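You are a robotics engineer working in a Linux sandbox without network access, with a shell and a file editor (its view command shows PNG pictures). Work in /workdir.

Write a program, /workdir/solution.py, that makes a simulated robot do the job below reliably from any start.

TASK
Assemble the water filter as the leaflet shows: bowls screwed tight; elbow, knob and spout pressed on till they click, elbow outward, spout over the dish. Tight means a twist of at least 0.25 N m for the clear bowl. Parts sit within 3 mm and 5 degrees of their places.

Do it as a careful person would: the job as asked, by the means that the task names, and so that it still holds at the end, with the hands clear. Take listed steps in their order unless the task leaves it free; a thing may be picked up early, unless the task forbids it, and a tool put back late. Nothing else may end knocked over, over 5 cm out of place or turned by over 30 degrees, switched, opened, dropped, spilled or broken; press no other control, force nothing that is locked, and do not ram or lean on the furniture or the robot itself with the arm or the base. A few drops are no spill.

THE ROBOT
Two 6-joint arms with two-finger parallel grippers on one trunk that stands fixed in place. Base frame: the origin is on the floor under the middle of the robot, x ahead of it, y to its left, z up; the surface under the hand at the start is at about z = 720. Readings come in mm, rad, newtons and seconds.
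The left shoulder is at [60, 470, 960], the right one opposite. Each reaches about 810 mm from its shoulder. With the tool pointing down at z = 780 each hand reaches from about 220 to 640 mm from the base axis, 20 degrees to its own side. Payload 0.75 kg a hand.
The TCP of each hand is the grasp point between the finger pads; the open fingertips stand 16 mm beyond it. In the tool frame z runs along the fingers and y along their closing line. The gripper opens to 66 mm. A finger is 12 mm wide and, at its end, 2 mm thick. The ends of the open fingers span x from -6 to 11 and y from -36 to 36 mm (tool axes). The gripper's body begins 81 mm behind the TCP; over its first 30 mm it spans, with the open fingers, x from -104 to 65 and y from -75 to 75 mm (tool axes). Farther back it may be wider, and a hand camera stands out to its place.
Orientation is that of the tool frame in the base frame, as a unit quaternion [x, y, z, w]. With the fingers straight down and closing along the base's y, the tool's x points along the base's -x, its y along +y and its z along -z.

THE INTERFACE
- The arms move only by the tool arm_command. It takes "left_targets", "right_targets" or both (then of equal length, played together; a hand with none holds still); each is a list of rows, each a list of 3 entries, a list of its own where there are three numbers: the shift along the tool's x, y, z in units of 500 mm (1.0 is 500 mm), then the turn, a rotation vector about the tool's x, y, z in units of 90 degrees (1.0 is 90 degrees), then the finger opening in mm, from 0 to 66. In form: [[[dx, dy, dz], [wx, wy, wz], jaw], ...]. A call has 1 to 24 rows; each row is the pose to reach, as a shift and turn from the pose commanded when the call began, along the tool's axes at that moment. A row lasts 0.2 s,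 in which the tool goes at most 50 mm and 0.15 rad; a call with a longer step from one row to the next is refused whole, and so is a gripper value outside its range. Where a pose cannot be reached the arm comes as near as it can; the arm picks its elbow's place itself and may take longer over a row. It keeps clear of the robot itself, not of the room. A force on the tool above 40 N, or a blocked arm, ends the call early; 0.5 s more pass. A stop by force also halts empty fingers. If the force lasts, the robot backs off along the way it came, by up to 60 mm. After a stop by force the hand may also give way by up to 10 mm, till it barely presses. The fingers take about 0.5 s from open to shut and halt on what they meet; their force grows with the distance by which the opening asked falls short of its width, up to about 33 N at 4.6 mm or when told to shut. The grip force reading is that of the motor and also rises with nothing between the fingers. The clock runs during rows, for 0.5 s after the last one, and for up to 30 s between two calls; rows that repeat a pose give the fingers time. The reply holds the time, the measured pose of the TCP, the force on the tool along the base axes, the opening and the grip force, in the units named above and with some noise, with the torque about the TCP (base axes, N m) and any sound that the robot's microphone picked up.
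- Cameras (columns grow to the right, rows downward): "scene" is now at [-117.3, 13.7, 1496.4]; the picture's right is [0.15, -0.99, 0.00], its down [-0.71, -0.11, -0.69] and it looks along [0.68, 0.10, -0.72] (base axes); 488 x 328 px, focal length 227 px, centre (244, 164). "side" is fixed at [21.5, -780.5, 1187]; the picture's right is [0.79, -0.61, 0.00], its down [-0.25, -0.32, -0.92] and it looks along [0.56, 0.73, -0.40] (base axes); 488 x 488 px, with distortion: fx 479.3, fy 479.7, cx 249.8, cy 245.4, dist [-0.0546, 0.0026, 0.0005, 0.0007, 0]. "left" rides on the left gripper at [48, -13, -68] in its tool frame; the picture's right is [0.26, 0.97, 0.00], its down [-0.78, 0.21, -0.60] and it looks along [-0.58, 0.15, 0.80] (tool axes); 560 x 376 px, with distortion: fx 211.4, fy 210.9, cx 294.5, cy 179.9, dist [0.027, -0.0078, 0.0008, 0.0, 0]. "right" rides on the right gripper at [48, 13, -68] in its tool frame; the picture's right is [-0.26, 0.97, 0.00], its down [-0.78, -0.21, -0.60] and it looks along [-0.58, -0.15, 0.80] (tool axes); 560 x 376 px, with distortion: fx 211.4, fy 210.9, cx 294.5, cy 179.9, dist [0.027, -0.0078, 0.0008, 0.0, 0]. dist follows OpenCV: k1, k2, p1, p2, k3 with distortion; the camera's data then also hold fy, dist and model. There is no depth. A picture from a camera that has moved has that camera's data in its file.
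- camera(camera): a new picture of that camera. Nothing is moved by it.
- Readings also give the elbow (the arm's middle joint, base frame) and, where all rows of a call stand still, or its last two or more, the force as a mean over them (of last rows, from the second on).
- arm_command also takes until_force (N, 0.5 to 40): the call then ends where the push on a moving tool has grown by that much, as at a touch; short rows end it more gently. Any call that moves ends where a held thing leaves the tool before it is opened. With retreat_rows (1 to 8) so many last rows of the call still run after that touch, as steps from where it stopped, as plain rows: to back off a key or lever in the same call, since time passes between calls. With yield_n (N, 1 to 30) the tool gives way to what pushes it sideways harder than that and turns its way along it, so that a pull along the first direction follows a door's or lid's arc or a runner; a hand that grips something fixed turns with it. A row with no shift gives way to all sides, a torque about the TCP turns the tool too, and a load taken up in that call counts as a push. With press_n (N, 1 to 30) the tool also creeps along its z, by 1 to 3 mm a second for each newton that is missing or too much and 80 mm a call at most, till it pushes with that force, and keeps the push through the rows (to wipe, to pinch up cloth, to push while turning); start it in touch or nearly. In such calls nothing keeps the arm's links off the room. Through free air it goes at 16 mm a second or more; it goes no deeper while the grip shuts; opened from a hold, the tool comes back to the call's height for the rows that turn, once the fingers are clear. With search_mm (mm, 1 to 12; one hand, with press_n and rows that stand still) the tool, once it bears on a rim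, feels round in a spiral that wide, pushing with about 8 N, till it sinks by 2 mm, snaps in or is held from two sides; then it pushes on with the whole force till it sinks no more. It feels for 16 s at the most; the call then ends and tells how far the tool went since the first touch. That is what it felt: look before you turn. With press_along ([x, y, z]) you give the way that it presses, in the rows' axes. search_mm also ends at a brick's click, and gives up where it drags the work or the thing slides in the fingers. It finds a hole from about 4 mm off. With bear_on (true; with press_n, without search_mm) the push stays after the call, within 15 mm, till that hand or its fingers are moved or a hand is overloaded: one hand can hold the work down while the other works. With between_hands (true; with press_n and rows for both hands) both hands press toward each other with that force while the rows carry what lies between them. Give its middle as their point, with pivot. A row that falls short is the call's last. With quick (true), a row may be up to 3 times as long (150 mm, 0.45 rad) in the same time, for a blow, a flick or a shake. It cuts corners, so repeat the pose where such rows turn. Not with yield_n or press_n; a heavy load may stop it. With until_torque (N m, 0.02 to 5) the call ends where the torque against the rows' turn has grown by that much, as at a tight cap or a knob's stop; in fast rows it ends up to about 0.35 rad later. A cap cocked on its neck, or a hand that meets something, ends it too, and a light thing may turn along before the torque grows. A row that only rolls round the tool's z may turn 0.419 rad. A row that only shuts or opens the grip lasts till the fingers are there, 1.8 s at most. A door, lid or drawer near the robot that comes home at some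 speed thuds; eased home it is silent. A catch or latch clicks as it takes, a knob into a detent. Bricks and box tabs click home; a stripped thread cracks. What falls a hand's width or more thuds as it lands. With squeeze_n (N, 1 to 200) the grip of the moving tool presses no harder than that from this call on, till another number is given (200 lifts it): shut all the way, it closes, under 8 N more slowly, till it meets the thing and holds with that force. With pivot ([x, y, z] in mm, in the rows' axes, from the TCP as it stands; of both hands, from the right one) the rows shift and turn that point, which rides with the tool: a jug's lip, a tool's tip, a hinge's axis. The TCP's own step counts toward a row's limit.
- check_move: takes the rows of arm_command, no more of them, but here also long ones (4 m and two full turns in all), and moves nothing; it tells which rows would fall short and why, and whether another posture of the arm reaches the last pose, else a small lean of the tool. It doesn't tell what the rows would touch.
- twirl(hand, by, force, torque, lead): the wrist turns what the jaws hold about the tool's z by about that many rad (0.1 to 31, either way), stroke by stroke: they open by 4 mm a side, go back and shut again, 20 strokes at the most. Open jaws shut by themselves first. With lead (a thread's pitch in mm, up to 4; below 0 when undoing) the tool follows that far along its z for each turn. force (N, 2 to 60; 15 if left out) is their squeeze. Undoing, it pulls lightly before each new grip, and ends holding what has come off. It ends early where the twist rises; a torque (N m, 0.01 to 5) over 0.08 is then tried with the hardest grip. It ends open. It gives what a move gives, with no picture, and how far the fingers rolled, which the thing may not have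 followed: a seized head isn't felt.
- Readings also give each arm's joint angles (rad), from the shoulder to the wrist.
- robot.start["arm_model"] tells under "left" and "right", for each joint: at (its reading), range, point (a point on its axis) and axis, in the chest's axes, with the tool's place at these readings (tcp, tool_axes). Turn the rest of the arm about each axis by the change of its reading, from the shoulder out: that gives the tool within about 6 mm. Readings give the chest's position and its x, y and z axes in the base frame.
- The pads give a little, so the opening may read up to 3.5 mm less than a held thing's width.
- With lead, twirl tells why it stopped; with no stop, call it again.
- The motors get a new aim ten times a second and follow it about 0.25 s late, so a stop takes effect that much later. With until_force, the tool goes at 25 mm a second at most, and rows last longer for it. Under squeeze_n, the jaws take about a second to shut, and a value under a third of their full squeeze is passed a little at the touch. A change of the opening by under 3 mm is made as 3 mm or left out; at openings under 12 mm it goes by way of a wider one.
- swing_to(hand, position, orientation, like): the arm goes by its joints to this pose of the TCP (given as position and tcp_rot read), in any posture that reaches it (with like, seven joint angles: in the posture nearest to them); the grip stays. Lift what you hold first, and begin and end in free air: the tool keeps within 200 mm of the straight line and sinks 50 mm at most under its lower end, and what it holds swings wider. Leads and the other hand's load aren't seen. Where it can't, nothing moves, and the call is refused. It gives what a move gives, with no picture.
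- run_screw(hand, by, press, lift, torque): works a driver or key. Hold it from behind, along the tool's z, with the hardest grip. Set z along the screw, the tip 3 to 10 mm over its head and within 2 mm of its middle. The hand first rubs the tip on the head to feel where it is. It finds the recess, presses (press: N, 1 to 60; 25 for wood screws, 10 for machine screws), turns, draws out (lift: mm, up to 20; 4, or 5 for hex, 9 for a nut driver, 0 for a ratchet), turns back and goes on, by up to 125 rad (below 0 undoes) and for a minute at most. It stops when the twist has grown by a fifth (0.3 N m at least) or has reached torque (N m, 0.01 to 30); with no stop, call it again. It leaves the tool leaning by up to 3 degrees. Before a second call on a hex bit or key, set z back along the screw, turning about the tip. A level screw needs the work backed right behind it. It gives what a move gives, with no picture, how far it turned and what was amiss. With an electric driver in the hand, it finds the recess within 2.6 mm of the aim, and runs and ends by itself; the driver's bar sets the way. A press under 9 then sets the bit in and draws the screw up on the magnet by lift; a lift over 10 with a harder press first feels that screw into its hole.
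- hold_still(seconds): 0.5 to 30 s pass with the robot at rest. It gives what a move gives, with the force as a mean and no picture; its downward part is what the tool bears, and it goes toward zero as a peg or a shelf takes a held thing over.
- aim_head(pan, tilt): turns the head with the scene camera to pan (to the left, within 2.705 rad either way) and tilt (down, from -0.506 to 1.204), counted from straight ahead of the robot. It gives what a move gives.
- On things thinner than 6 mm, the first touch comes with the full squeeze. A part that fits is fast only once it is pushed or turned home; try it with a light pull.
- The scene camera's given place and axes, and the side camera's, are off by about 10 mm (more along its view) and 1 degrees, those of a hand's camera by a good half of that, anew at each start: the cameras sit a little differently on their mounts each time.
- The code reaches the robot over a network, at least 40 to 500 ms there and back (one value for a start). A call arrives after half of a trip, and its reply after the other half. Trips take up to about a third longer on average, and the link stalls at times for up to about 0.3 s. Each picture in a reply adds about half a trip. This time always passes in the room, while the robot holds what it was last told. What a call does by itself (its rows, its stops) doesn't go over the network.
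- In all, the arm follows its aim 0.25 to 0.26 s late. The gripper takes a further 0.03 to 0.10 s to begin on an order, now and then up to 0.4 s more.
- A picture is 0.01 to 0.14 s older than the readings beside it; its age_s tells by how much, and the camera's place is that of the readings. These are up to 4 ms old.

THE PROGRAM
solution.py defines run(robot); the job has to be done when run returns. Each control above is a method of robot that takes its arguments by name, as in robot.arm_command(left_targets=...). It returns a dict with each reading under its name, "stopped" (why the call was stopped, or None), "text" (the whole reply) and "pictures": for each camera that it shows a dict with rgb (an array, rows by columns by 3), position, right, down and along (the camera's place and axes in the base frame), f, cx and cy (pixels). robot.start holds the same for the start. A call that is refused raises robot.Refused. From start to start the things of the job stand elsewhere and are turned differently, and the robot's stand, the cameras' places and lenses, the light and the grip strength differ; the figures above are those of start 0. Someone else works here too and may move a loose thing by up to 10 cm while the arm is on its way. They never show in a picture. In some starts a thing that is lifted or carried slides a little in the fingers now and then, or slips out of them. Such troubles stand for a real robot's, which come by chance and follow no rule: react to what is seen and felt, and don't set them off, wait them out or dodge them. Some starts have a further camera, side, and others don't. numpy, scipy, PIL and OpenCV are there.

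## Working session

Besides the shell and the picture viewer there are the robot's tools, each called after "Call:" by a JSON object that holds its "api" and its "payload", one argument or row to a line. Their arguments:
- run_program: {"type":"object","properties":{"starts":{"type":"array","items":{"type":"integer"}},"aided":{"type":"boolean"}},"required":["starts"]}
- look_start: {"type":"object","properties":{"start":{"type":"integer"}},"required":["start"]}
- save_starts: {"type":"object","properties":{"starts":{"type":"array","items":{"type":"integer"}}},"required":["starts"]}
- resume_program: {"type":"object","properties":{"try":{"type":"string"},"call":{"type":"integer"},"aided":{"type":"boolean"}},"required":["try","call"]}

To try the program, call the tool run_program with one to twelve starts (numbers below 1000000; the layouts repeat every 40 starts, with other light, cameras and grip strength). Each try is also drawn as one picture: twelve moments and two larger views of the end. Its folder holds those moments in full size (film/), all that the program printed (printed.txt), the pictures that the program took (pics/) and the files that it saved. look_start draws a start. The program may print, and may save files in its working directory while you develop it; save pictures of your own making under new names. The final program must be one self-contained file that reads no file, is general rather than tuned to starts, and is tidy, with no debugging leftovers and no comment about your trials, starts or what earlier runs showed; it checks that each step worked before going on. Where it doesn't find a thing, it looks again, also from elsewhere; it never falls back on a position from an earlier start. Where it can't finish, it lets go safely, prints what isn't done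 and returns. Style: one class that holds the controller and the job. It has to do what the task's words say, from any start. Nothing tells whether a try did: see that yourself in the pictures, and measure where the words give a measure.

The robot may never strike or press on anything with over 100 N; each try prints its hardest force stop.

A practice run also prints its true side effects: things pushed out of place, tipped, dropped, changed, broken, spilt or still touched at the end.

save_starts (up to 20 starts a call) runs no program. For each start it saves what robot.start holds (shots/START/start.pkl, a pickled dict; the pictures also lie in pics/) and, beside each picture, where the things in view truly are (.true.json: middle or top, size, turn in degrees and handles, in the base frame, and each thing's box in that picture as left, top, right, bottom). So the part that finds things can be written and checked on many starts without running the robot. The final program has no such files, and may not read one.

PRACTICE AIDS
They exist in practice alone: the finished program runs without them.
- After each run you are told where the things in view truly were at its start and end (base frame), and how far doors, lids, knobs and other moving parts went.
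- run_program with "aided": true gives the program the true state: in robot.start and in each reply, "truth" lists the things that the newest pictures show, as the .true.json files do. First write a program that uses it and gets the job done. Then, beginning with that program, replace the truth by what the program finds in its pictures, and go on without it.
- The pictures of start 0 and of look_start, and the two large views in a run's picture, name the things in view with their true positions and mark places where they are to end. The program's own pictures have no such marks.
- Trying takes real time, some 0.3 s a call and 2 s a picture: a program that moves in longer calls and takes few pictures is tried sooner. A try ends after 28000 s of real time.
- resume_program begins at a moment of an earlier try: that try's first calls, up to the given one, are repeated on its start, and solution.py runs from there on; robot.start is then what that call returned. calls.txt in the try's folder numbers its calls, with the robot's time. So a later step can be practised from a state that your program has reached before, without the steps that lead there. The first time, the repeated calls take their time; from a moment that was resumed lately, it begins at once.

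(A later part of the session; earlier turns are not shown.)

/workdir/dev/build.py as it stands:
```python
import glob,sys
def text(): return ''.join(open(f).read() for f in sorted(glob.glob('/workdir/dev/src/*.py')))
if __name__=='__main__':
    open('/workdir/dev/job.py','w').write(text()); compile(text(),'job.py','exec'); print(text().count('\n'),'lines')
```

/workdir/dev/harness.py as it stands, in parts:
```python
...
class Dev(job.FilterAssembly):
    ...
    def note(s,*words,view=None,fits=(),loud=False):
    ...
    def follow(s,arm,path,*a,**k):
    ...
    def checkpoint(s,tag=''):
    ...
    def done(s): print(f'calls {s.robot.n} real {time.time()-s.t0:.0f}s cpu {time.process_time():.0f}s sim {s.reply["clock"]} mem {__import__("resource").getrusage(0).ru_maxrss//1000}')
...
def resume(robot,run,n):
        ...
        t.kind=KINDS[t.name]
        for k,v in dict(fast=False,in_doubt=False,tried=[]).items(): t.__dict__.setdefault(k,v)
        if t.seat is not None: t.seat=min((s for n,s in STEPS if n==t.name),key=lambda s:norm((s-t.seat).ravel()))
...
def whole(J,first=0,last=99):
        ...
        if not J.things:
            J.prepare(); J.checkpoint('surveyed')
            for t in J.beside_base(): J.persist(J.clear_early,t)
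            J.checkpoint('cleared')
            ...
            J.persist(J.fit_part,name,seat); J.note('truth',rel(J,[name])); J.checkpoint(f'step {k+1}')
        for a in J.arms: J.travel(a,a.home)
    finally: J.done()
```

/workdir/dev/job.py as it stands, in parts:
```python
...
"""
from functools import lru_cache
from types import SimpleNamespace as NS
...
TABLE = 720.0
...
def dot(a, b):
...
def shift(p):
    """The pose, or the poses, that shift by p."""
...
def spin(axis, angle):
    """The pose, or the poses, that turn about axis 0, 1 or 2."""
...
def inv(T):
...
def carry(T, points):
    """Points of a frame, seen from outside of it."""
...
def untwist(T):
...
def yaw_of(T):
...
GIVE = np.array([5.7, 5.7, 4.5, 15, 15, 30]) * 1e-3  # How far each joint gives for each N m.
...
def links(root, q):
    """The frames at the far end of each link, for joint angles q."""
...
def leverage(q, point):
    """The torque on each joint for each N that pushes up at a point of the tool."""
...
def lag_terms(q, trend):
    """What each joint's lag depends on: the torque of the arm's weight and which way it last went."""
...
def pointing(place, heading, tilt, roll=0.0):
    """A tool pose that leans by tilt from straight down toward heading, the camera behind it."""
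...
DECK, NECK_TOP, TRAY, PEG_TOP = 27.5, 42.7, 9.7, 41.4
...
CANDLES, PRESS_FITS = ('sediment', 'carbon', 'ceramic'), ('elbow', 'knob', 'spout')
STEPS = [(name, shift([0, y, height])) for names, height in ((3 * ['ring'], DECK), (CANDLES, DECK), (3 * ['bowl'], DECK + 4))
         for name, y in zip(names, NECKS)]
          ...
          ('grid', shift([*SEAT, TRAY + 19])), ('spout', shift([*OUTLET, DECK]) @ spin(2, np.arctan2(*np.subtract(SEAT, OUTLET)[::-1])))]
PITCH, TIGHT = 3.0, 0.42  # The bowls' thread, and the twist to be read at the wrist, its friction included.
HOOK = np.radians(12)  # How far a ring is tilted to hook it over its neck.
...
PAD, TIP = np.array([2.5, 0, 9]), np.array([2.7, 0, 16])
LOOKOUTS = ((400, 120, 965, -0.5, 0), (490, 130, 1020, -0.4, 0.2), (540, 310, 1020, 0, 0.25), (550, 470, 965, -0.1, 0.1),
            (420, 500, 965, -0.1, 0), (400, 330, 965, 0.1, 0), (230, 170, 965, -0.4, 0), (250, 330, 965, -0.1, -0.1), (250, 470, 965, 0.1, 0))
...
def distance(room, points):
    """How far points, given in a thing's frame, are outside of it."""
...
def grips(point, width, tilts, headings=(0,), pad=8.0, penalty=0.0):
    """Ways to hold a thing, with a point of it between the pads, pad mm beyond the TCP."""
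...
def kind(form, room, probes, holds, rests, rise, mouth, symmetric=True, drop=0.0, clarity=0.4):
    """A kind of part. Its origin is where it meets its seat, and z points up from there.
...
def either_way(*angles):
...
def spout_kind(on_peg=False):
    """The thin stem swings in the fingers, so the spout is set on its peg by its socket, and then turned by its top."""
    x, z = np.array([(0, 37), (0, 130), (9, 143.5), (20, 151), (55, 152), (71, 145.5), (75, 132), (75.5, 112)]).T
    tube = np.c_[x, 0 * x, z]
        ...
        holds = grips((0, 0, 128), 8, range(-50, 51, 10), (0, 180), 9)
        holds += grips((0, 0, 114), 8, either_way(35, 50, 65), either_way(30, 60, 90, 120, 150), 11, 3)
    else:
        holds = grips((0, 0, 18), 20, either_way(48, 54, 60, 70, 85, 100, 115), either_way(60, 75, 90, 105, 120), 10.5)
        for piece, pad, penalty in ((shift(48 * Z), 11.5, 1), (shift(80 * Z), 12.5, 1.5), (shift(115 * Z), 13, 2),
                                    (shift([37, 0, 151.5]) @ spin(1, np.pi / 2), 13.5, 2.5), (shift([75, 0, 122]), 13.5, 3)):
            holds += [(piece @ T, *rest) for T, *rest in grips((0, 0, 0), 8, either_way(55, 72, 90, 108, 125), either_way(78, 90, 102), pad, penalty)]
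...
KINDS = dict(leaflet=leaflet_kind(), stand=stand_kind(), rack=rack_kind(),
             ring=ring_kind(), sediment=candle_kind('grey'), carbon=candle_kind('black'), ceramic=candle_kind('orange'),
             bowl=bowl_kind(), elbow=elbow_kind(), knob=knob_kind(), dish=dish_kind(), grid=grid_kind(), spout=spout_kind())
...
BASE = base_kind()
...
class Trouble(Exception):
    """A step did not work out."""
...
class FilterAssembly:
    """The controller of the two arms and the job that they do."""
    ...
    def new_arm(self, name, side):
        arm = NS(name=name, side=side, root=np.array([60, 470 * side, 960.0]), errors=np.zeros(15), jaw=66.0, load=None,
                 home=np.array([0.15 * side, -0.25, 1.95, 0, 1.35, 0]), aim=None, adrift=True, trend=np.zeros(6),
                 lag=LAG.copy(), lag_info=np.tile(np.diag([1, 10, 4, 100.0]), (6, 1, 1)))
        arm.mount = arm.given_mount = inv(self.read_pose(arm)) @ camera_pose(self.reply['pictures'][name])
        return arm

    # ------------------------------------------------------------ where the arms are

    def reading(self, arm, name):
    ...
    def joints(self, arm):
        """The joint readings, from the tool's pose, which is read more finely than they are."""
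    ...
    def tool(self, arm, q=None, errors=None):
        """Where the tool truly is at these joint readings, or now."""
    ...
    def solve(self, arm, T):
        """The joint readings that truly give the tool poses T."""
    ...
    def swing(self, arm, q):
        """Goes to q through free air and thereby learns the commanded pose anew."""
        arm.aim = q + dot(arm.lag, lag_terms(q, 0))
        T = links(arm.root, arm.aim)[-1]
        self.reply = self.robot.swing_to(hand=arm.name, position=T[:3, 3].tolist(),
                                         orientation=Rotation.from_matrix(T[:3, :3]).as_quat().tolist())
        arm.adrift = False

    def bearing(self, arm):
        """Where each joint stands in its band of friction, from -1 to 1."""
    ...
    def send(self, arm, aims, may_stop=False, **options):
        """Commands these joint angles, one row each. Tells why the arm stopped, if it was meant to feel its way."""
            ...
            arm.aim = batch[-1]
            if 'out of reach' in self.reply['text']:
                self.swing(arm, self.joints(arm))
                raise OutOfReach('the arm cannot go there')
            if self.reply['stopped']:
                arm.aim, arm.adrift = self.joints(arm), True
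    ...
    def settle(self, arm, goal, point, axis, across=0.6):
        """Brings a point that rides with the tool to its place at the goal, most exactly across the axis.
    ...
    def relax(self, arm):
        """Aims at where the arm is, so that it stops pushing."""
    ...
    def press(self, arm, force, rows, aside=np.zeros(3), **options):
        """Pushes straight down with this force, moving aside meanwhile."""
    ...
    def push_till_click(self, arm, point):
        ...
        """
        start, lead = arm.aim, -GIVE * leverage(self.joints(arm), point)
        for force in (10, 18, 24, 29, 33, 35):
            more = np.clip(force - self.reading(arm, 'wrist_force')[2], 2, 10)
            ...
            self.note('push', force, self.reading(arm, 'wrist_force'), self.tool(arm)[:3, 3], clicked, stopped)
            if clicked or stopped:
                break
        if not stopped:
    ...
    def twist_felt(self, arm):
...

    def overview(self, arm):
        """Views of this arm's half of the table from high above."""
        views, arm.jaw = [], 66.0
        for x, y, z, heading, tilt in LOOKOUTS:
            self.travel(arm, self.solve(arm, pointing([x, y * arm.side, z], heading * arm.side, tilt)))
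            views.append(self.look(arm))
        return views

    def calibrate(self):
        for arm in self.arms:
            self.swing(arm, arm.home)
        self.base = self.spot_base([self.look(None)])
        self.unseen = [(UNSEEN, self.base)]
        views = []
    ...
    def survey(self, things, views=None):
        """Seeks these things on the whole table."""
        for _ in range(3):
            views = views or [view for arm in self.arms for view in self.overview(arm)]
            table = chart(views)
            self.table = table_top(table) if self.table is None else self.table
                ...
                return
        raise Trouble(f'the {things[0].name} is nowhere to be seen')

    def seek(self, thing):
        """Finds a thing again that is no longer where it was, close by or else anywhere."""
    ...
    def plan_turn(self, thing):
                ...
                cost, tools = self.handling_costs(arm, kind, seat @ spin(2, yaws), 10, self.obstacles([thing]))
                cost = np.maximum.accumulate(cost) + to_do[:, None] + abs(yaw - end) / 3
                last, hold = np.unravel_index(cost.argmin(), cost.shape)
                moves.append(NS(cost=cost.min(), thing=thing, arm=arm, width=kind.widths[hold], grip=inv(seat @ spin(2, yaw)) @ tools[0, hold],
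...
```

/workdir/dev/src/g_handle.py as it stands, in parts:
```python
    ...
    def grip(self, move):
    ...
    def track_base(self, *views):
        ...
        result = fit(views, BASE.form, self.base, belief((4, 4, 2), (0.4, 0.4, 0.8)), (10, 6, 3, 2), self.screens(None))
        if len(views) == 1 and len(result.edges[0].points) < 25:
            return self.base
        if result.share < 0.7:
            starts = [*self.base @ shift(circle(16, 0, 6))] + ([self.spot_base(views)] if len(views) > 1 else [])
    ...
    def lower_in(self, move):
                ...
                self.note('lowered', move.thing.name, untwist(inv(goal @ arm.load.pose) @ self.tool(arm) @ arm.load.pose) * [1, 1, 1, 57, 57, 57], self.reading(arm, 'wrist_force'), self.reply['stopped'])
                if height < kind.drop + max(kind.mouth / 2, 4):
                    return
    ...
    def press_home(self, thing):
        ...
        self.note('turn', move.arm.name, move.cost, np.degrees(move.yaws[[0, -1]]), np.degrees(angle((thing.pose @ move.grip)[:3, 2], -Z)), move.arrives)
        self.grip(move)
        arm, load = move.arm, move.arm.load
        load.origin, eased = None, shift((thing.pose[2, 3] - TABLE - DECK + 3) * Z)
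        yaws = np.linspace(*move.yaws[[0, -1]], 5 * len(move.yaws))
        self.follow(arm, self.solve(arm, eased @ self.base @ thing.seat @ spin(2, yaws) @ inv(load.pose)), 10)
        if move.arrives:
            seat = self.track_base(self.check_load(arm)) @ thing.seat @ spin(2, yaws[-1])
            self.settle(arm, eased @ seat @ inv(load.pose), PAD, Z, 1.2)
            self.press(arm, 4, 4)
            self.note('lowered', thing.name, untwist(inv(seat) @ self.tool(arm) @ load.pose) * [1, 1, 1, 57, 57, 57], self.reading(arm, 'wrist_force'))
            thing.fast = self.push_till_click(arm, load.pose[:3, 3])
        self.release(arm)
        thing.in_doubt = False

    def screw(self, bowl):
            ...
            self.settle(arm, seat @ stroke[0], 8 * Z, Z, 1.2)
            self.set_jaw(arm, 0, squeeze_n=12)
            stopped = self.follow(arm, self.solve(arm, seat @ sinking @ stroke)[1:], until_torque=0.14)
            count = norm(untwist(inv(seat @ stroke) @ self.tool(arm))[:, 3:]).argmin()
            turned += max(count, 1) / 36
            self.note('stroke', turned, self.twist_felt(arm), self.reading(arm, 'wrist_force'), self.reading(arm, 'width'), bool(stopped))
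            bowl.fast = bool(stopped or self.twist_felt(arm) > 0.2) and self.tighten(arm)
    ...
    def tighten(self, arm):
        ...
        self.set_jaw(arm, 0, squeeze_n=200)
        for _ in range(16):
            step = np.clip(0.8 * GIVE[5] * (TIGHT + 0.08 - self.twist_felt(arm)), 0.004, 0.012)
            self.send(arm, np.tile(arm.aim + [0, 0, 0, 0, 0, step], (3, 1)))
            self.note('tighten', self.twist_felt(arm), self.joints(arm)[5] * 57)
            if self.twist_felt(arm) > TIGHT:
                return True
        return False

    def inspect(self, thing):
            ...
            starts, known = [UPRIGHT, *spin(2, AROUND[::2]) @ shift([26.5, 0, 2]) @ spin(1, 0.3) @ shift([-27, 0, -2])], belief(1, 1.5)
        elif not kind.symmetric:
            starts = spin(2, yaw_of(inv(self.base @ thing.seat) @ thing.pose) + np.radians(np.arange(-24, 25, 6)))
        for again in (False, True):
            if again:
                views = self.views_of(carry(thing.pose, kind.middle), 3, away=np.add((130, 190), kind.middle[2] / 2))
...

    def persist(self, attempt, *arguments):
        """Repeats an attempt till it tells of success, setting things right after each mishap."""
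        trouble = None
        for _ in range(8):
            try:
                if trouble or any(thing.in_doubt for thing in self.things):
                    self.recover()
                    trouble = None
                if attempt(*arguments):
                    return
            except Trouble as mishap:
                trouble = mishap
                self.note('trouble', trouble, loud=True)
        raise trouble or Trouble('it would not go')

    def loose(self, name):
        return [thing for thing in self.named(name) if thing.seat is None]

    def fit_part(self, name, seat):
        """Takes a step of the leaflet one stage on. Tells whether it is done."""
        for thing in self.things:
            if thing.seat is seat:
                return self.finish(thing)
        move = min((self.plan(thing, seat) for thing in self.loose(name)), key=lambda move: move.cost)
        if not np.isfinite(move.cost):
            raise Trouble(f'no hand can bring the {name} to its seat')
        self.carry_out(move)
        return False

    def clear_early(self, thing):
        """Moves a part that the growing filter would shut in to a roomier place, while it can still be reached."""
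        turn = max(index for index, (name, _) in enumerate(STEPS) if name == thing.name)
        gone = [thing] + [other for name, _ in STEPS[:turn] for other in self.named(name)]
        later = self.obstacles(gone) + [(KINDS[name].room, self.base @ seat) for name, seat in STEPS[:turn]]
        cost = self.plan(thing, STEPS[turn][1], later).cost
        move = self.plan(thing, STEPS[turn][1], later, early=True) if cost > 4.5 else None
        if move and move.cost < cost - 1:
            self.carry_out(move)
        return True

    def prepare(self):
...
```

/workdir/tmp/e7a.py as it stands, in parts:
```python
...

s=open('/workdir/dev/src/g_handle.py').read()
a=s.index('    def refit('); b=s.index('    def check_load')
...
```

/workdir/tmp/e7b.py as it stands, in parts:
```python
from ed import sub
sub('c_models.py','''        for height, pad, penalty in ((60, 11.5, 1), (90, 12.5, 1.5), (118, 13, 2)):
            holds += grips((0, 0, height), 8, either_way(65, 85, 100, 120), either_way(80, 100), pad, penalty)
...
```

```bash
cd /workdir/tmp && cat ed.py && cat > e80.py <<'EOF'
from ed import sub
# spout: shoulder holds, lower hook
sub('c_models', "(9, 143.5), (20, 151), (55, 152), (71, 145.5), (75, 132), (75.5, 112)]", "(9, 142.5), (20, 149.5), (55, 150.5), (71, 144), (75, 131), (75.5, 111)]")
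sub('c_models', "either_way(30, 60, 90, 120, 150), 11, 3)\n", "either_way(30, 60, 90, 120, 150), 11, 3)\n        holds += grips((0, 0, 46), 8, either_way(35, 50, 65), either_way(30, 60, 90, 120, 150), 11, 8)\n")
sub('c_models', "shift([37, 0, 151.5])", "shift([37, 0, 150])")
sub('c_models', "PITCH, TIGHT = 3.0, 0.42", "PITCH, TIGHT = 3.0, 0.46")
sub('f_plan', "                cost = np.maximum.accumulate(cost) + to_do[:, None] + abs(yaw - end) / 3\n",
 "                cost = np.maximum.accumulate(cost) + to_do[:, None] + abs(yaw - end) / 3 + 6 * thing.pressed * (kind.holds[:, 2, 3] > 90)\n")
sub('d_robot', "        start, lead = arm.aim, -GIVE * leverage(self.joints(arm), point)\n", "        start, top, lead = arm.aim, self.tool(arm)[2, 3], -GIVE * leverage(self.joints(arm), point)\n")
sub('d_robot', "            if clicked or stopped:\n", "            if clicked or stopped or self.tool(arm)[2, 3] < top - 14:\n")
sub('g_handle', '''        self.grip(move)
        arm, load = move.arm, move.arm.load
        load.origin, eased = None, shift((thing.pose[2, 3] - TABLE - DECK + 3) * Z)
        yaws = np.linspace(*move.yaws[[0, -1]], 5 * len(move.yaws))
        self.follow(arm, self.solve(arm, eased @ self.base @ thing.seat @ spin(2, yaws) @ inv(load.pose)), 10)
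        if move.arrives:
            seat = self.track_base(self.check_load(arm)) @ thing.seat @ spin(2, yaws[-1])
            self.settle(arm, eased @ seat @ inv(load.pose), PAD, Z, 1.2)
            self.press(arm, 4, 4)
            self.note('lowered', thing.name, untwist(inv(seat) @ self.tool(arm) @ load.pose) * [1, 1, 1, 57, 57, 57], self.reading(arm, 'wrist_force'))
            thing.fast = self.push_till_click(arm, load.pose[:3, 3])
''', '''        self.grip(move)
        arm, load = move.arm, move.arm.load
        load.origin, eased = None, shift((thing.pose[2, 3] - TABLE - DECK + 3) * Z)
        if not (thing.pressed and abs(move.yaws[0]) < 0.2):
            yaws = spin(2, np.linspace(*move.yaws[[0, -1]], 5 * len(move.yaws)))
            self.follow(arm, self.solve(arm, eased @ self.base @ thing.seat @ yaws @ inv(load.pose)), 10)
            if move.arrives:
                seat = self.track_base(self.check_load(arm)) @ thing.seat @ yaws[-1]
                self.settle(arm, eased @ seat @ inv(load.pose), PAD, Z, 1.2)
        if move.arrives:
            self.press(arm, 4, 4)
            self.note('lowered', thing.name, untwist(inv(self.base @ thing.seat) @ self.tool(arm) @ load.pose) * [1, 1, 1, 57, 57, 57], self.reading(arm, 'wrist_force'))
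            thing.fast, thing.pressed = self.push_till_click(arm, load.pose[:3, 3]), thing.name == 'spout'
''')
# lower_in
sub('g_handle', "if height < kind.drop + max(kind.mouth / 2, 4):", "if height < (10 if move.thing.name in PRESS_FITS else kind.drop + max(kind.mouth / 2, 4)):")
# track_base
sub('g_handle', '''        if len(views) == 1 and len(result.edges[0].points) < 25:
            return self.base
''', '''        in_sight = sum(len(edges.points) for edges in result.edges)
        if len(views) == 1 and (in_sight < 25 or in_sight < 90 and 0.25 < result.share < 0.7):
            self.note('weak base', in_sight, result.share)
            return self.base
''')
# inspect
sub('g_handle', '''        elif not kind.symmetric:
            starts = spin(2, yaw_of(inv(self.base @ thing.seat) @ thing.pose) + np.radians(np.arange(-24, 25, 6)))
''', '''        elif not kind.symmetric:
            turns = [0] if thing.fast else np.radians(np.arange(-24, 25, 8))
            starts = spin(2, yaw_of(inv(self.base @ thing.seat) @ thing.pose) + turns)
''')
# tighten, screw
sub('g_handle', '''        for _ in range(16):
            step = np.clip(0.8 * GIVE[5] * (TIGHT + 0.08 - self.twist_felt(arm)), 0.004, 0.012)
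            self.send(arm, np.tile(arm.aim + [0, 0, 0, 0, 0, step], (3, 1)))
            self.note('tighten', self.twist_felt(arm), self.joints(arm)[5] * 57)
            if self.twist_felt(arm) > TIGHT:
                return True
''', '''        for _ in range(30):
            before = self.twist_felt(arm)
            step = np.clip(0.8 * GIVE[5] * (TIGHT + 0.06 - before), 0.002, 0.012)
            self.send(arm, np.tile(arm.aim + [0, 0, 0, 0, 0, step], (3, 1)))
            self.note('tighten', self.twist_felt(arm), self.joints(arm)[5] * 57)
            if before + self.twist_felt(arm) > 2 * TIGHT:
                return True
''')
sub('g_handle', '''            self.set_jaw(arm, 0, squeeze_n=12)
            stopped''', '''            self.set_jaw(arm, 0, squeeze_n=12)
            if not 45 < self.reading(arm, 'width') < 56:
                self.set_jaw(arm, 66)
                break
            stopped''')
# refusals
sub('d_robot', '''        arm.aim = q + dot(arm.lag, lag_terms(q, 0))
        T = links(arm.root, arm.aim)[-1]
        self.reply = self.robot.swing_to(hand=arm.name, position=T[:3, 3].tolist(),
                                         orientation=Rotation.from_matrix(T[:3, :3]).as_quat().tolist())
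        arm.adrift = False
''', '''        aim = q + dot(arm.lag, lag_terms(q, 0))
        T = links(arm.root, aim)[-1]
        with suppress(self.robot.Refused):
            self.reply = self.robot.swing_to(hand=arm.name, position=T[:3, 3].tolist(),
                                             orientation=Rotation.from_matrix(T[:3, :3]).as_quat().tolist())
            arm.aim, arm.adrift = aim, False
''')
sub('a_geo', "from functools import lru_cache", "from contextlib import suppress\nfrom functools import lru_cache")
sub('d_robot', "        return arm\n\n    # ----", "        arm.aim = self.joints(arm)\n        return arm\n\n    # ----")
sub('d_robot', "1.35, 0]), aim=None, adrift=True,", "1.35, 0]), adrift=True,")
sub('d_robot', '''            if 'out of reach' in self.reply['text']:
                self.swing(arm, self.joints(arm))
''', '''            if 'out of reach' in self.reply['text']:
                arm.aim, arm.adrift = self.joints(arm), True
                self.swing(arm, arm.aim)
''')
sub('d_robot', '''    def overview(self, arm):
        """Views of this arm's half of the table from high above."""
        views, arm.jaw = [], 66.0
        for x, y, z, heading, tilt in LOOKOUTS:
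            self.travel(arm, self.solve(arm, pointing([x, y * arm.side, z], heading * arm.side, tilt)))
''', '''    def overview(self, arm, vary=0.0):
        """Views of this arm's half of the table from high above, from varied places if asked."""
        views, arm.jaw = [], 66.0
        for x, y, z, heading, tilt in LOOKOUTS:
            change = vary * self.random.uniform((-0.04, -0.06, 0, 0, -0.1, -0.5), (0.04, 0, 0, 0, 0.1, 0.5))
            self.travel(arm, self.solve(arm, pointing([x, y * arm.side, z], heading * arm.side, tilt)) + change)
''')
sub('d_robot', '''    def calibrate(self):
        for arm in self.arms:
''', '''    def calibrate(self):
        """Learns how the hands and their cameras truly lie. Returns views of the whole table."""
        self.sightings = []
        for arm in self.arms:
''')
sub('e_find', '''        """Seeks these things on the whole table."""
        for _ in range(3):
            views = views or [view for arm in self.arms for view in self.overview(arm)]
''', '''        """Seeks these things on the whole table, in new views as long as any is missing."""
        for _ in range(3):
            views = views or [view for arm in self.arms for view in self.overview(arm, 1.0)]
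''')
sub('e_find', '''                return
        raise Trouble(f'the {things[0].name} is nowhere to be seen')
''', '''                return
''')
s=open('../dev/src/g_handle.py').read()
s=s[:s.index("    def persist(self")]+'''    def persist(self, attempt, *arguments):
        """Repeats an attempt till it tells of success, setting things right after each mishap."""
        trouble = None
        for _ in range(14):
            try:
                if self.things and trouble or any(thing.in_doubt for thing in self.things):
                    self.recover()
                trouble = None
                if attempt(*arguments):
                    return
            except (Trouble, self.robot.Refused) as mishap:
                trouble = mishap
                self.note('trouble', trouble, loud=True)
        raise Trouble(trouble or 'it would not go')

    def loose(self, name):
        """The parts of a kind that are still to be fitted, as far as they can be found."""
        things = [thing for thing in self.named(name) if thing.seat is None]
        if all(thing.pose is None for thing in things):
            self.survey(things)
        if all(thing.pose is None for thing in things):
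            raise Trouble(f'the {name} is nowhere to be seen')
        return [thing for thing in things if thing.pose is not None]

    def fit_part(self, name, seat):
        """Takes a step of the leaflet one stage on. Tells whether it is done."""
        for thing in self.things:
            if thing.seat is seat:
                return self.finish(thing)
        move = min((self.plan(thing, seat) for thing in self.loose(name)), key=lambda move: move.cost)
        if not np.isfinite(move.cost):
            raise Trouble(f'no hand can bring the {name} to its seat')
        self.carry_out(move)
        return False

    def clear_early(self, thing):
        """Moves a part that the growing filter would shut in to a roomier place, while it can still be reached."""
        if thing.pose is None or distance(BASE.room, carry(inv(self.base) @ thing.pose, thing.kind.middle)) > 130:
            return True
        turn = max(index for index, (name, _) in enumerate(STEPS) if name == thing.name)
        gone = [thing] + [other for name, _ in STEPS[:turn] for other in self.named(name)]
        later = self.obstacles(gone) + [(KINDS[name].room, self.base @ seat) for name, seat in STEPS[:turn]]
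        cost = self.plan(thing, STEPS[turn][1], later).cost
        move = self.plan(thing, STEPS[turn][1], later, early=True) if cost > 4.5 else None
        if move and move.cost < cost - 1:
            self.carry_out(move)
        return True

    def prepare(self):
        """Calibrates the arms and finds all that stands on the table."""
        views = self.calibrate()
        self.things = [NS(name=name, kind=KINDS[name], pose=None, seat=None, fast=False, pressed=False, in_doubt=False, tried=[])
                       for name in [*KINDS] + 2 * ['ring', 'bowl']]
        self.survey(self.things, views)
        self.unseen = []
        return True

    def withdraw(self):
        """Sets down what a hand still carries and takes both hands clear."""
        with suppress(Trouble, self.robot.Refused):
            self.free_hands()
        for arm in self.arms:
            with suppress(Trouble, self.robot.Refused):
                self.travel(arm, arm.home)

    def assemble(self):
        """Does the leaflet's steps in their order, as far as they can be done."""
        to_do = list(STEPS)
        try:
            self.persist(self.prepare)
            for thing in self.things:
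                if thing.name not in ('leaflet', 'stand', 'rack', 'ring'):
                    self.persist(self.clear_early, thing)
            while to_do:
                self.persist(self.fit_part, *to_do[0])
                to_do.pop(0)
            print('The filter is assembled.')
        except Trouble as trouble:
            print(f'Stopped: {trouble}. Not fitted: {", ".join(name for name, _ in to_do)}.')
        self.withdraw()


def run(robot):
    FilterAssembly(robot).assemble()
'''
open('../dev/src/g_handle.py','w').write(s)
h=open('../dev/harness.py').read()
h=h.replace("dict(fast=False,in_doubt=False,tried=[])","dict(fast=False,pressed=False,in_doubt=False,tried=[])")
h=h.replace("J.prepare(); J.checkpoint('surveyed')\n            for t in J.beside_base(): J.persist(J.clear_early,t)","J.persist(J.prepare); J.checkpoint('surveyed')\n            for t in J.things:\n                if t.name not in ('leaflet','stand','rack','ring'): J.persist(J.clear_early,t)")
h=h.replace("        for a in J.arms: J.travel(a,a.home)\n    finally: J.done()","    except Trouble as e: print('GAVE UP',e)\n    finally: J.done()\n    J.withdraw()")
open('../dev/harness.py','w').write(h)
EOF
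python3 e80.py && cd .. && python3 dev/build.py && cat dev/build.py && head -12 dev/show.py && cat solution.py && grep -n checkpoint runs/032_*/log.txt
```

```text
def sub(f,a,b,n=1):
    p='/workdir/dev/src/'+f; s=open(p).read(); assert s.count(a)>=1,(f,a); assert n!=1 or s.count(a)==1,('many',f,a); open(p,'w').write(s.replace(a,b))Traceback (most recent call last):
  File "/workdir/tmp/e80.py", line 3, in <module>
    sub('c_models', "(9, 143.5), (20, 151), (55, 152), (71, 145.5), (75, 132), (75.5, 112)]", "(9, 142.5), (20, 149.5), (55, 150.5), (71, 144), (75, 131), (75.5, 111)]")
    ~~~^^^^^^^^^^^^^^^^^^^^^^^^^^^^^^^^^^^^^^^^^^^^^^^^^^^^^^^^^^^^^^^^^^^^^^^^^^^^^^^^^^^^^^^^^^^^^^^^^^^^^^^^^^^^^^^^^^^^^^^^^^^^^^^^^^^^^^^^^^^^^^^^^^^^^^^^^^^^^^^^^^
  File "/workdir/tmp/ed.py", line 2, in sub
    p='/workdir/dev/src/'+f; s=open(p).read(); assert s.count(a)>=1,(f,a); assert n!=1 or s.count(a)==1,('many',f,a); open(p,'w').write(s.replace(a,b))
                               ~~~~^^^
FileNotFoundError: [Errno 2] No such file or directory: '/workdir/dev/src/c_models'
```

```bash
cd /workdir/tmp && sed -i "s#p='/workdir/dev/src/'+f;#p='/workdir/dev/src/'+f+('' if f.endswith('.py') else '.py');#" ed.py && python3 e80.py && cd .. && python3 dev/build.py && cat dev/build.py && head -12 dev/show.py && cat solution.py && grep -n checkpoint runs/032_*/log.txt
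```

```text
1754 lines
import glob,sys
def text(): return ''.join(open(f).read() for f in sorted(glob.glob('/workdir/dev/src/*.py')))
if __name__=='__main__':
    open('/workdir/dev/job.py','w').write(text()); compile(text(),'job.py','exec'); print(text().count('\n'),'lines')
from job import *
from sheet import sheet
np.set_printoptions(precision=2,suppress=True,linewidth=220)
def draw(V,fits=(),scale=2,box=None,k=0,mask=False):
    "fits: fit results (k = index of this view in the fit) or (form, pose)"
    rgb=V.rgb*110
    if mask: rgb=rgb+(V.free==0)[...,None]*np.array([60,0,0])
    im=cv2.resize(np.clip(rgb,0,255).astype(np.uint8),None,fx=scale,fy=scale,interpolation=cv2.INTER_CUBIC); allp=[]
    for F in fits:
        if isinstance(F,tuple): T=inv(V.pose)@F[1]; E=find_edges(V,F[0],T,2)
        else: T=inv(V.pose)@F.pose; E=F.edges[k]
        if not len(E.points): continue
import sys; sys.path.insert(0,'/workdir/dev')
from harness import *
@guarded
def run(robot):
    J=Dev(robot); J.prepare(); J.checkpoint('surveyed')
    for k in (8,10,11,12): n,s=STEPS[k]; J.things.append(NS(name=n,kind=KINDS[n],pose=J.base@s,seat=s,fast=True,in_doubt=False,tried=[]))
    whole(J,13)
runs/032_start131/log.txt:42:#93 checkpoint surveyed
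runs/032_start131/log.txt:107:#251 checkpoint step 14
runs/032_start132/log.txt:42:#94 checkpoint surveyed
runs/032_start132/log.txt:75:#149 checkpoint step 14
runs/032_start133/log.txt:42:#94 checkpoint surveyed
runs/032_start133/log.txt:72:#151 checkpoint step 14
runs/032_start134/log.txt:42:#93 checkpoint surveyed
runs/032_start134/log.txt:73:#146 checkpoint step 14
runs/032_start136/log.txt:42:#93 checkpoint surveyed
runs/032_start136/log.txt:78:#170 checkpoint step 14
runs/032_start137/log.txt:42:#93 checkpoint surveyed
runs/032_start137/log.txt:86:#199 checkpoint step 14
```

```bash
cd /workdir
cat > solution.py <<'EOF'
import sys; sys.path.insert(0,'/workdir/dev')
from harness import *
class T(Dev):
    first=True
    def push_till_click(s,arm,point):
        if s.first: s.first=False; s.relax(arm); return False
        return super().push_till_click(arm,point)
@guarded
def run(robot):
    J=T(robot); J.prepare(); J.checkpoint('surveyed')
    for k in (8,10,11,12): n,s=STEPS[k]; J.things.append(NS(name=n,kind=KINDS[n],pose=J.base@s,seat=s,fast=True,pressed=False,in_doubt=False,tried=[]))
    whole(J,13)
EOF
```

```text
(no output)
```

Call:
{"api": "run_program", "payload": {
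  "starts": [140,142,143,144,145,146],
  "aided": true
}}

```text
start 140: the program ran to its end; ended at 2301 s after 1438 calls; force stops 0; side effects: none; picture: runs/033_start140/film.png
truly, at the start (base frame, mm): red seal ring middle [364.0, 27.0, 734.0], turned -90.0 degrees; sediment candle middle [591.0, 177.0, 767.0], turned 104.0 degrees; red seal ring middle [362.0, -64.0, 734.0], turned -92.0 degrees; carbon candle middle [322.0, 204.0, 767.0], turned -3.0 degrees; red seal ring middle [365.0, -144.0, 734.0], turned -89.0 degrees; ceramic candle middle [345.0, 121.0, 767.0], turned 58.0 degrees; drip dish middle [369.0, -433.0, 732.0], turned 96.0 degrees; drip grid middle [368.0, -246.0, 727.0], turned 90.0 degrees; clear bowl middle [415.0, 196.0, 748.0], turned 3.0 degrees; clear bowl middle [562.0, 355.0, 748.0], turned 57.0 degrees; clear bowl middle [343.0, 305.0, 748.0], turned 115.0 degrees; blue inlet elbow middle [569.0, -186.0, 729.0], turned -16.0 degrees; green knob middle [563.0, -115.0, 730.0], turned 23.0 degrees; chrome spout middle [635.0, -494.0, 730.0], turned -43.0 degrees; filter base middle [475.0, -98.0, 746.0], turned -90.0 degrees; leaflet middle [757.0, -67.0, 853.0], turned -98.0 degrees
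truly, at the end (base frame, mm): red seal ring middle [364.0, 27.0, 734.0], turned -90.0 degrees; sediment candle middle [591.0, 177.0, 767.0], turned 104.0 degrees; red seal ring middle [362.0, -64.0, 734.0], turned -92.0 degrees; carbon candle middle [322.0, 204.0, 767.0], turned -3.0 degrees; red seal ring middle [365.0, -144.0, 734.0], turned -89.0 degrees; ceramic candle middle [345.0, 121.0, 767.0], turned 58.0 degrees; drip dish middle [369.0, -433.0, 732.0], turned 96.0 degrees; drip grid middle [368.0, -246.0, 727.0], turned 90.0 degrees; clear bowl middle [415.0, 196.0, 748.0], turned 3.0 degrees; clear bowl middle [562.0, 355.0, 748.0], turned 57.0 degrees; clear bowl middle [343.0, 305.0, 748.0], turned 115.0 degrees; blue inlet elbow middle [569.0, -186.0, 729.0], turned -16.0 degrees; green knob middle [563.0, -115.0, 730.0], turned 23.0 degrees; chrome spout middle [432.0, -226.0, 751.0], turned -133.0 degrees
#331 trouble the fingers missed the spout
#590 trouble the spout is nowhere to be seen
#716 trouble the spout is nowhere to be seen
#843 trouble the spout is nowhere to be seen
#899 trouble the fingers missed the spout
#1157 trouble the spout is nowhere to be seen
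#1284 trouble the spout is nowhere to be seen
#1410 trouble no hand can bring the spout to its seat
#1417 trouble no hand can bring the spout to its seat
#1427 trouble no hand can bring the spout to its seat
#1434 trouble no hand can bring the spout to its seat
GAVE UP no hand can bring the spout to its seat
calls 1434 real 2053s cpu 150s sim 2290.8 mem 315

start 142: the program ran to its end; ended at 319 s after 184 calls; force stops 0; side effects: none; picture: runs/033_start142/film.png
truly, at the start (base frame, mm): red seal ring middle [268.0, 182.0, 734.0], turned -89.0 degrees; sediment candle middle [536.0, 495.0, 767.0], turned 127.0 degrees; red seal ring middle [262.0, 94.0, 734.0], turned -89.0 degrees; carbon candle middle [313.0, 448.0, 767.0], turned -134.0 degrees; red seal ring middle [260.0, 0.0, 734.0], turned -89.0 degrees; ceramic candle middle [286.0, 336.0, 767.0], turned 158.0 degrees; drip dish middle [542.0, -244.0, 732.0], turned 164.0 degrees; drip grid middle [260.0, -131.0, 727.0], turned 141.0 degrees; clear bowl middle [553.0, 374.0, 748.0], turned 113.0 degrees; clear bowl middle [415.0, 497.0, 748.0], turned 172.0 degrees; clear bowl middle [394.0, 380.0, 748.0], turned -87.0 degrees; blue inlet elbow middle [378.0, -388.0, 729.0], turned -116.0 degrees; green knob middle [472.0, -66.0, 730.0], turned -116.0 degrees; chrome spout middle [266.0, -299.0, 730.0], turned 173.0 degrees; filter base middle [375.0, 52.0, 746.0], turned -90.0 degrees; leaflet middle [667.0, 72.0, 853.0], turned -100.0 degrees
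truly, at the end (base frame, mm): red seal ring middle [268.0, 182.0, 734.0], turned -89.0 degrees; sediment candle middle [536.0, 495.0, 767.0], turned 127.0 degrees; red seal ring middle [262.0, 94.0, 734.0], turned -89.0 degrees; carbon candle middle [313.0, 448.0, 767.0], turned -134.0 degrees; red seal ring middle [260.0, 0.0, 734.0], turned -89.0 degrees; ceramic candle middle [286.0, 336.0, 767.0], turned 158.0 degrees; drip dish middle [542.0, -244.0, 732.0], turned 164.0 degrees; drip grid middle [260.0, -131.0, 727.0], turned 141.0 degrees; clear bowl middle [553.0, 374.0, 748.0], turned 113.0 degrees; clear bowl middle [415.0, 497.0, 748.0], turned 172.0 degrees; clear bowl middle [394.0, 380.0, 748.0], turned -87.0 degrees; blue inlet elbow middle [378.0, -388.0, 729.0], turned -116.0 degrees; green knob middle [472.0, -66.0, 730.0], turned -116.0 degrees; chrome spout middle [387.0, -95.0, 827.0], turned -94.0 degrees
calls 177 real 341s cpu 24s sim 307.4 mem 292

start 143: the program ran to its end; ended at 693 s after 430 calls; force stops 0; side effects: none; picture: runs/033_start143/film.png
truly, at the start (base frame, mm): red seal ring middle [311.0, 17.0, 734.0], turned -91.0 degrees; sediment candle middle [543.0, 87.0, 767.0], turned -45.0 degrees; red seal ring middle [314.0, -60.0, 734.0], turned -90.0 degrees; carbon candle middle [413.0, 350.0, 767.0], turned 145.0 degrees; red seal ring middle [316.0, -155.0, 734.0], turned -90.0 degrees; ceramic candle middle [314.0, 174.0, 767.0], turned 145.0 degrees; drip dish middle [426.0, -523.0, 732.0], turned 68.0 degrees; drip grid middle [331.0, -496.0, 727.0], turned -11.0 degrees; clear bowl middle [432.0, 206.0, 748.0], turned -19.0 degrees; clear bowl middle [610.0, 189.0, 748.0],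 turned 22.0 degrees; clear bowl middle [526.0, -30.0, 748.0], turned -120.0 degrees; blue inlet elbow middle [307.0, -302.0, 729.0], turned 49.0 degrees; green knob middle [517.0, -162.0, 730.0], turned -175.0 degrees; chrome spout middle [688.0, -373.0, 730.0], turned 12.0 degrees; filter base middle [425.0, -98.0, 746.0], turned -90.0 degrees
truly, at the end (base frame, mm): red seal ring middle [311.0, 17.0, 734.0], turned -91.0 degrees; sediment candle middle [543.0, 87.0, 767.0], turned -45.0 degrees; red seal ring middle [314.0, -60.0, 734.0], turned -90.0 degrees; carbon candle middle [413.0, 350.0, 767.0], turned 145.0 degrees; red seal ring middle [316.0, -155.0, 734.0], turned -90.0 degrees; ceramic candle middle [314.0, 174.0, 767.0], turned 145.0 degrees; drip dish middle [426.0, -523.0, 732.0], turned 68.0 degrees; drip grid middle [331.0, -496.0, 727.0], turned -11.0 degrees; clear bowl middle [432.0, 206.0, 748.0], turned -19.0 degrees; clear bowl middle [610.0, 189.0, 748.0], turned 22.0 degrees; clear bowl middle [526.0, -30.0, 748.0], turned -120.0 degrees; blue inlet elbow middle [307.0, -302.0, 729.0], turned 49.0 degrees; green knob middle [517.0, -162.0, 730.0], turned -175.0 degrees; chrome spout middle [390.0, -242.0, 814.0], turned -163.0 degrees
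#357 trouble no hand can bring the spout to its seat
#364 trouble no hand can bring the spout to its seat
#371 trouble no hand can bring the spout to its seat
#377 trouble no hand can bring the spout to its seat
#383 trouble no hand can bring the spout to its seat
#390 trouble no hand can bring the spout to its seat
#397 trouble no hand can bring the spout to its seat
#403 trouble no hand can bring the spout to its seat
#409 trouble no hand can bring the spout to its seat
#416 trouble no hand can bring the spout to its seat
#426 trouble no hand can bring the spout to its seat
GAVE UP no hand can bring the spout to its seat
calls 426 real 703s cpu 69s sim 684.3 mem 305

start 144: the program ran to its end; ended at 352 s after 196 calls; force stops 0; side effects: none; picture: runs/033_start144/film.png
truly, at the start (base frame, mm): red seal ring middle [364.0, 127.0, 734.0], turned -90.0 degrees; sediment candle middle [459.0, 289.0, 767.0], turned -124.0 degrees; red seal ring middle [364.0, 45.0, 734.0], turned -95.0 degrees; carbon candle middle [393.0, 369.0, 767.0], turned -84.0 degrees; red seal ring middle [364.0, -47.0, 734.0], turned -90.0 degrees; ceramic candle middle [353.0, 247.0, 767.0], turned -122.0 degrees; drip dish middle [386.0, -282.0, 732.0], turned 163.0 degrees; drip grid middle [683.0, -346.0, 727.0], turned -6.0 degrees; clear bowl middle [607.0, 266.0, 748.0], turned 71.0 degrees; clear bowl middle [487.0, 376.0, 748.0], turned -87.0 degrees; clear bowl middle [628.0, 397.0, 748.0], turned -71.0 degrees; blue inlet elbow middle [346.0, -142.0, 729.0], turned -64.0 degrees; green knob middle [427.0, -369.0, 730.0], turned -150.0 degrees; chrome spout middle [565.0, -386.0, 734.0], turned -75.0 degrees; filter base middle [475.0, 2.0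, 746.0], turned -90.0 degrees; leaflet middle [715.0, -41.0, 853.0], turned -89.0 degrees
truly, at the end (base frame, mm): red seal ring middle [364.0, 127.0, 734.0], turned -90.0 degrees; sediment candle middle [459.0, 289.0, 767.0], turned -124.0 degrees; red seal ring middle [364.0, 45.0, 734.0], turned -95.0 degrees; carbon candle middle [393.0, 369.0, 767.0], turned -84.0 degrees; red seal ring middle [364.0, -47.0, 734.0], turned -90.0 degrees; ceramic candle middle [353.0, 247.0, 767.0], turned -122.0 degrees; drip dish middle [386.0, -282.0, 732.0], turned 163.0 degrees; drip grid middle [683.0, -346.0, 727.0], turned -6.0 degrees; clear bowl middle [607.0, 266.0, 748.0], turned 71.0 degrees; clear bowl middle [487.0, 376.0, 748.0], turned -87.0 degrees; clear bowl middle [628.0, 397.0, 748.0], turned -71.0 degrees; blue inlet elbow middle [346.0, -142.0, 729.0], turned -64.0 degrees; green knob middle [427.0, -369.0, 730.0], turned -150.0 degrees; chrome spout middle [491.0, -145.0, 827.0], turned -91.0 degrees
calls 188 real 369s cpu 26s sim 334.7 mem 293

start 145: the program ran to its end; ended at 248 s after 167 calls; force stops 0; side effects: none; picture: runs/033_start145/film.png
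truly, at the start (base frame, mm): red seal ring middle [264.0, 27.0, 734.0], turned -90.0 degrees; sediment candle middle [491.0, 9.0, 767.0], turned 120.0 degrees; red seal ring middle [265.0, -54.0, 734.0], turned -90.0 degrees; carbon candle middle [310.0, 198.0, 767.0], turned -4.0 degrees; red seal ring middle [264.0, -147.0, 734.0], turned -90.0 degrees; ceramic candle middle [491.0, 197.0, 767.0], turned 9.0 degrees; drip dish middle [601.0, -406.0, 732.0], turned 174.0 degrees; drip grid middle [251.0, -260.0, 727.0], turned 125.0 degrees; clear bowl middle [613.0, 278.0, 748.0], turned -174.0 degrees; clear bowl middle [446.0, 410.0, 748.0], turned -153.0 degrees; clear bowl middle [401.0, 229.0, 748.0], turned 126.0 degrees; blue inlet elbow middle [509.0, -257.0, 729.0], turned -133.0 degrees; green knob middle [292.0, -478.0, 730.0], turned -122.0 degrees; chrome spout middle [427.0, -459.0, 735.0], turned -126.0 degrees; filter base middle [375.0, -98.0, 746.0], turned -90.0 degrees; leaflet middle [646.0, -94.0, 853.0], turned -89.0 degrees
truly, at the end (base frame, mm): red seal ring middle [264.0, 27.0, 734.0], turned -90.0 degrees; sediment candle middle [491.0, 9.0, 767.0], turned 120.0 degrees; red seal ring middle [265.0, -54.0, 734.0], turned -90.0 degrees; carbon candle middle [310.0, 198.0, 767.0], turned -4.0 degrees; red seal ring middle [264.0, -147.0, 734.0], turned -90.0 degrees; ceramic candle middle [491.0, 197.0, 767.0], turned 9.0 degrees; drip dish middle [601.0, -406.0, 732.0], turned 174.0 degrees; drip grid middle [251.0, -260.0, 727.0], turned 125.0 degrees; clear bowl middle [613.0, 278.0, 748.0], turned -174.0 degrees; clear bowl middle [446.0, 410.0, 748.0], turned -153.0 degrees; clear bowl middle [401.0, 229.0, 748.0], turned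 126.0 degrees; blue inlet elbow middle [509.0, -257.0, 729.0], turned -133.0 degrees; green knob middle [292.0, -478.0, 730.0], turned -122.0 degrees; chrome spout middle [388.0, -246.0, 827.0], turned -91.0 degrees
calls 163 real 251s cpu 22s sim 241.6 mem 293

start 146: the program ran to its end; ended at 416 s after 214 calls; force stops 0; side effects: none; picture: runs/033_start146/film.png
truly, at the start (base frame, mm): red seal ring middle [368.0, 29.0, 734.0], turned -89.0 degrees; sediment candle middle [641.0, 291.0, 767.0], turned 150.0 degrees; red seal ring middle [364.0, -60.0, 734.0], turned -90.0 degrees; carbon candle middle [617.0, 187.0, 767.0], turned 79.0 degrees; red seal ring middle [364.0, -147.0, 734.0], turned -90.0 degrees; ceramic candle middle [340.0, 307.0, 767.0], turned 31.0 degrees; drip dish middle [366.0, -422.0, 732.0], turned -52.0 degrees; drip grid middle [746.0, -412.0, 727.0], turned 88.0 degrees; clear bowl middle [387.0, 194.0, 748.0], turned -45.0 degrees; clear bowl middle [456.0, 365.0, 748.0], turned 124.0 degrees; clear bowl middle [551.0, 165.0, 748.0], turned -62.0 degrees; blue inlet elbow middle [440.0, -439.0, 729.0], turned 28.0 degrees; green knob middle [338.0, -303.0, 730.0], turned 44.0 degrees; chrome spout middle [545.0, -294.0, 730.0], turned 100.0 degrees; filter base middle [475.0, -98.0, 746.0], turned -90.0 degrees; leaflet middle [722.0, -106.0, 853.0], turned -91.0 degrees
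truly, at the end (base frame, mm): red seal ring middle [368.0, 29.0, 734.0], turned -89.0 degrees; sediment candle middle [641.0, 291.0, 767.0], turned 150.0 degrees; red seal ring middle [364.0, -60.0, 734.0], turned -90.0 degrees; carbon candle middle [617.0, 187.0, 767.0], turned 79.0 degrees; red seal ring middle [364.0, -147.0, 734.0], turned -90.0 degrees; ceramic candle middle [340.0, 307.0, 767.0], turned 31.0 degrees; drip dish middle [366.0, -422.0, 732.0], turned -52.0 degrees; drip grid middle [746.0, -412.0, 727.0], turned 88.0 degrees; clear bowl middle [387.0, 194.0, 748.0], turned -45.0 degrees; clear bowl middle [456.0, 365.0, 748.0], turned 124.0 degrees; clear bowl middle [551.0, 165.0, 748.0], turned -62.0 degrees; blue inlet elbow middle [440.0, -439.0, 729.0], turned 28.0 degrees; green knob middle [338.0, -303.0, 730.0], turned 44.0 degrees; chrome spout middle [489.0, -246.0, 827.0], turned -90.0 degrees
#121 trouble stopped in row 5 (right hand): the held thing left the tool; the commanded pose is now the measured one
calls 206 real 413s cpu 29s sim 398.8 mem 292
```

```bash
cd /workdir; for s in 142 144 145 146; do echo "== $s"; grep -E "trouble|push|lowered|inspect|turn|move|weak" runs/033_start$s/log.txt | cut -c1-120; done
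```

```text
== 142
#94 move spout right 1.66 1.66 39.87 54.00 20 True
#114 lowered spout [-3.6 -0.53 14.6 0.18 0.82 -0.11] [-5.3 -3.5 2.80] None
#115 lowered spout [-5.7 -12.7 14.0 -0.08 1.41 -0.08] [-4.8 -5.0 4.4] None
#124 lowered spout [0.83 -0.10 13.0 -0.14 -0.50 0.12] [-6.2 -6.8 9.0] None
#125 lowered spout [1.81 0.54 0.70 -1.12 0.27 -0.40] [-1.50 -1.40 1.40] stopped in row 6 (right hand): it sank and bears
#129 weak base 35 0.57
#129 inspect spout 0.76 89 [-0.52 0.34 -0.42 0.24 -0.57 -38.5]
#135 inspect spout 0.67 299 [-0.34 -0.16 1.34 -0.25 -0.91 -31.0]
#135 turn right 0.28 [-31.2 0.00] 0.98 True
#149 lowered spout [-4.4 0.22 1.60 0.26 0.88 0.09] [1.70 2.60 0.30]
#154 inspect spout 0.67 53 [-0.07 -0.14 0.03 0.37 -0.12 -21.4]
#161 inspect spout 0.67 290 [-0.24 -0.41 1.07 0.44 -0.68 -1.58]
#161 turn right 4.40 [-1.59 0.00] 49.36 True
#169 lowered spout [-1.15 -0.42 1.15 0.19 0.23 -2.37] [-1.40 -2.60 6.3]
#170 push 10 [-1.70 -2.70 11.1] [402.9 -69.5 798.9] False None
#171 push 18 [-2.10 -3.0 21.2] [403.3 -69.4 798.6] False None
#172 push 24 [-3.0 -4.5 23.9] [403.0 -69.7 797.6] True None
#177 weak base 42 0.40
#177 inspect spout 0.51 34 [0.12 -0.04 -0.32 0.16 -0.06 -2.43]
== 144
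#93 move spout right 5.75 0.86 11.05 7.50 20 False
#112 move spout right 2.28 2.28 38.50 54.00 20 True
#134 lowered spout [-0.14 -0.88 14.4 0.23 0.07 0.17] [-8.4 -5.3 7.3] None
#135 lowered spout [0.06 -1.51 0.81 -0.58 0.61 0.04] [1.20 0.70 1.50] stopped in row 6 (right hand): it sank and bears a
#139 weak base 73 0.49
#139 inspect spout 0.62 73 [0.05 -0.01 0.81 -0.15 -0.37 -54.3]
#146 inspect spout 0.65 292 [-0.07 -0.31 0.42 0.09 0.57 -43.3]
#146 turn right 0.38 [-43.5 0.00] 10.46 True
#160 lowered spout [-3.5 2.38 3.8 0.57 0.59 -0.08] [2.10 3.5 5.0]
#165 inspect spout 0.66 37 [-0.03 0.05 0.24 -0.23 -0.18 -16.1]
#172 inspect spout 0.65 327 [-0.24 -0.33 0.76 0.15 -0.73 1.34]
#172 turn right 4.93 [1.35 0.00] 49.76 True
#181 lowered spout [-1.12 0.09 0.93 -0.18 -0.28 2.34] [-6.5 -5.3 6.0]
#182 push 10 [-7.7 -6.5 10.8] [489.8 -118.2 798.6] False None
#183 push 18 [-9.1 -7.7 20.9] [490.2 -117.8 797.4] True None
#188 inspect spout 0.71 58 [-0.67 -0.74 0.09 0.60 -0.33 2.24]
== 145
#93 move spout right 1.73 1.73 43.07 54.00 20 True
#112 lowered spout [0.64 -0.16 7.3 0.27 -0.44 0.01] [-1.90 -0.60 2.00] None
#116 inspect spout 0.67 40 [0.07 0.36 -1.36 -0.33 -0.61 -97.2]
#124 inspect spout 0.61 310 [-0.18 -0.30 0.68 1.09 -0.24 -87.3]
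#124 turn right 0.64 [-87.8 0.00] 0.87 True
#133 weak base 23 1.00
#135 lowered spout [-2.47 2.05 1.78 0.88 0.36 0.32] [2.10 0.40 7.0]
#140 inspect spout 0.75 62 [0.10 0.05 -0.73 -0.09 0.44 -2.29]
#140 turn right 4.39 [-2.31 0.00] 50.27 True
#149 lowered spout [-0.02 0.90 -0.23 -0.70 0.32 -4.1] [1.60 -0.80 6.2]
#150 push 10 [-1.10 -1.70 11.4] [408.2 -225.6 798.4] False None
#151 push 18 [-0.80 -2.00 18.6] [408.7 -225.5 797.5] True None
#156 weak base 15 0.93
#156 inspect spout 0.53 48 [0.18 -0.13 0.37 -0.28 -0.09 -5.4]
#163 inspect spout 0.59 257 [-0.15 -0.31 1.73 0.37 -0.63 -2.19]
== 146
#93 move spout right 8.15 3.35 17.31 16.68 20 False
#112 move spout right 2.14 2.14 38.50 54.00 20 True
#121 trouble stopped in row 5 (right hand): the held thing left the tool; the commanded pose is now the measured one
#141 move spout right 4.10 4.10 41.72 54.00 20 True
#158 lowered spout [0.85 -1.21 11.5 -0.66 -0.33 -0.47] [-2.80 1.30 2.50] None
#159 lowered spout [0.87 -3.4 6.0 -0.95 0.79 0.77] [-1.90 -0.60 1.40] stopped in row 6 (right hand): it sank and bears a
#163 inspect spout 0.61 43 [0.06 -0.02 -0.31 -0.31 -0.58 -128.6]
#171 inspect spout 0.66 337 [-0.32 -0.48 1.55 0.42 0.04 -102.4]
#171 turn right 0.74 [-102.9 0.00] 0.49 True
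#184 lowered spout [-1.61 3.2 5.2 0.81 0.33 0.06] [2.70 0.90 4.5]
#189 inspect spout 0.62 69 [0.12 0.09 -1.11 -0.47 0.77 -0.65]
#189 turn right 4.92 [-0.66 0.00] 64.97 True
#198 lowered spout [-2.38 -0.90 -0.94 0.13 0.84 -0.33] [-8.2 -2.50 9.4]
#199 push 10 [-5.8 -2.20 9.7] [492.5 -216.1 795.6] False None
#200 push 18 [-6.0 -2.00 22.0] [492.8 -216.1 795.0] False None
#201 push 24 [-9.3 -4.5 27.4] [492.4 -215.9 794.0] True None
#206 inspect spout 0.49 37 [-0.68 -0.41 0.99 0.12 -0.11 -0.52]
```

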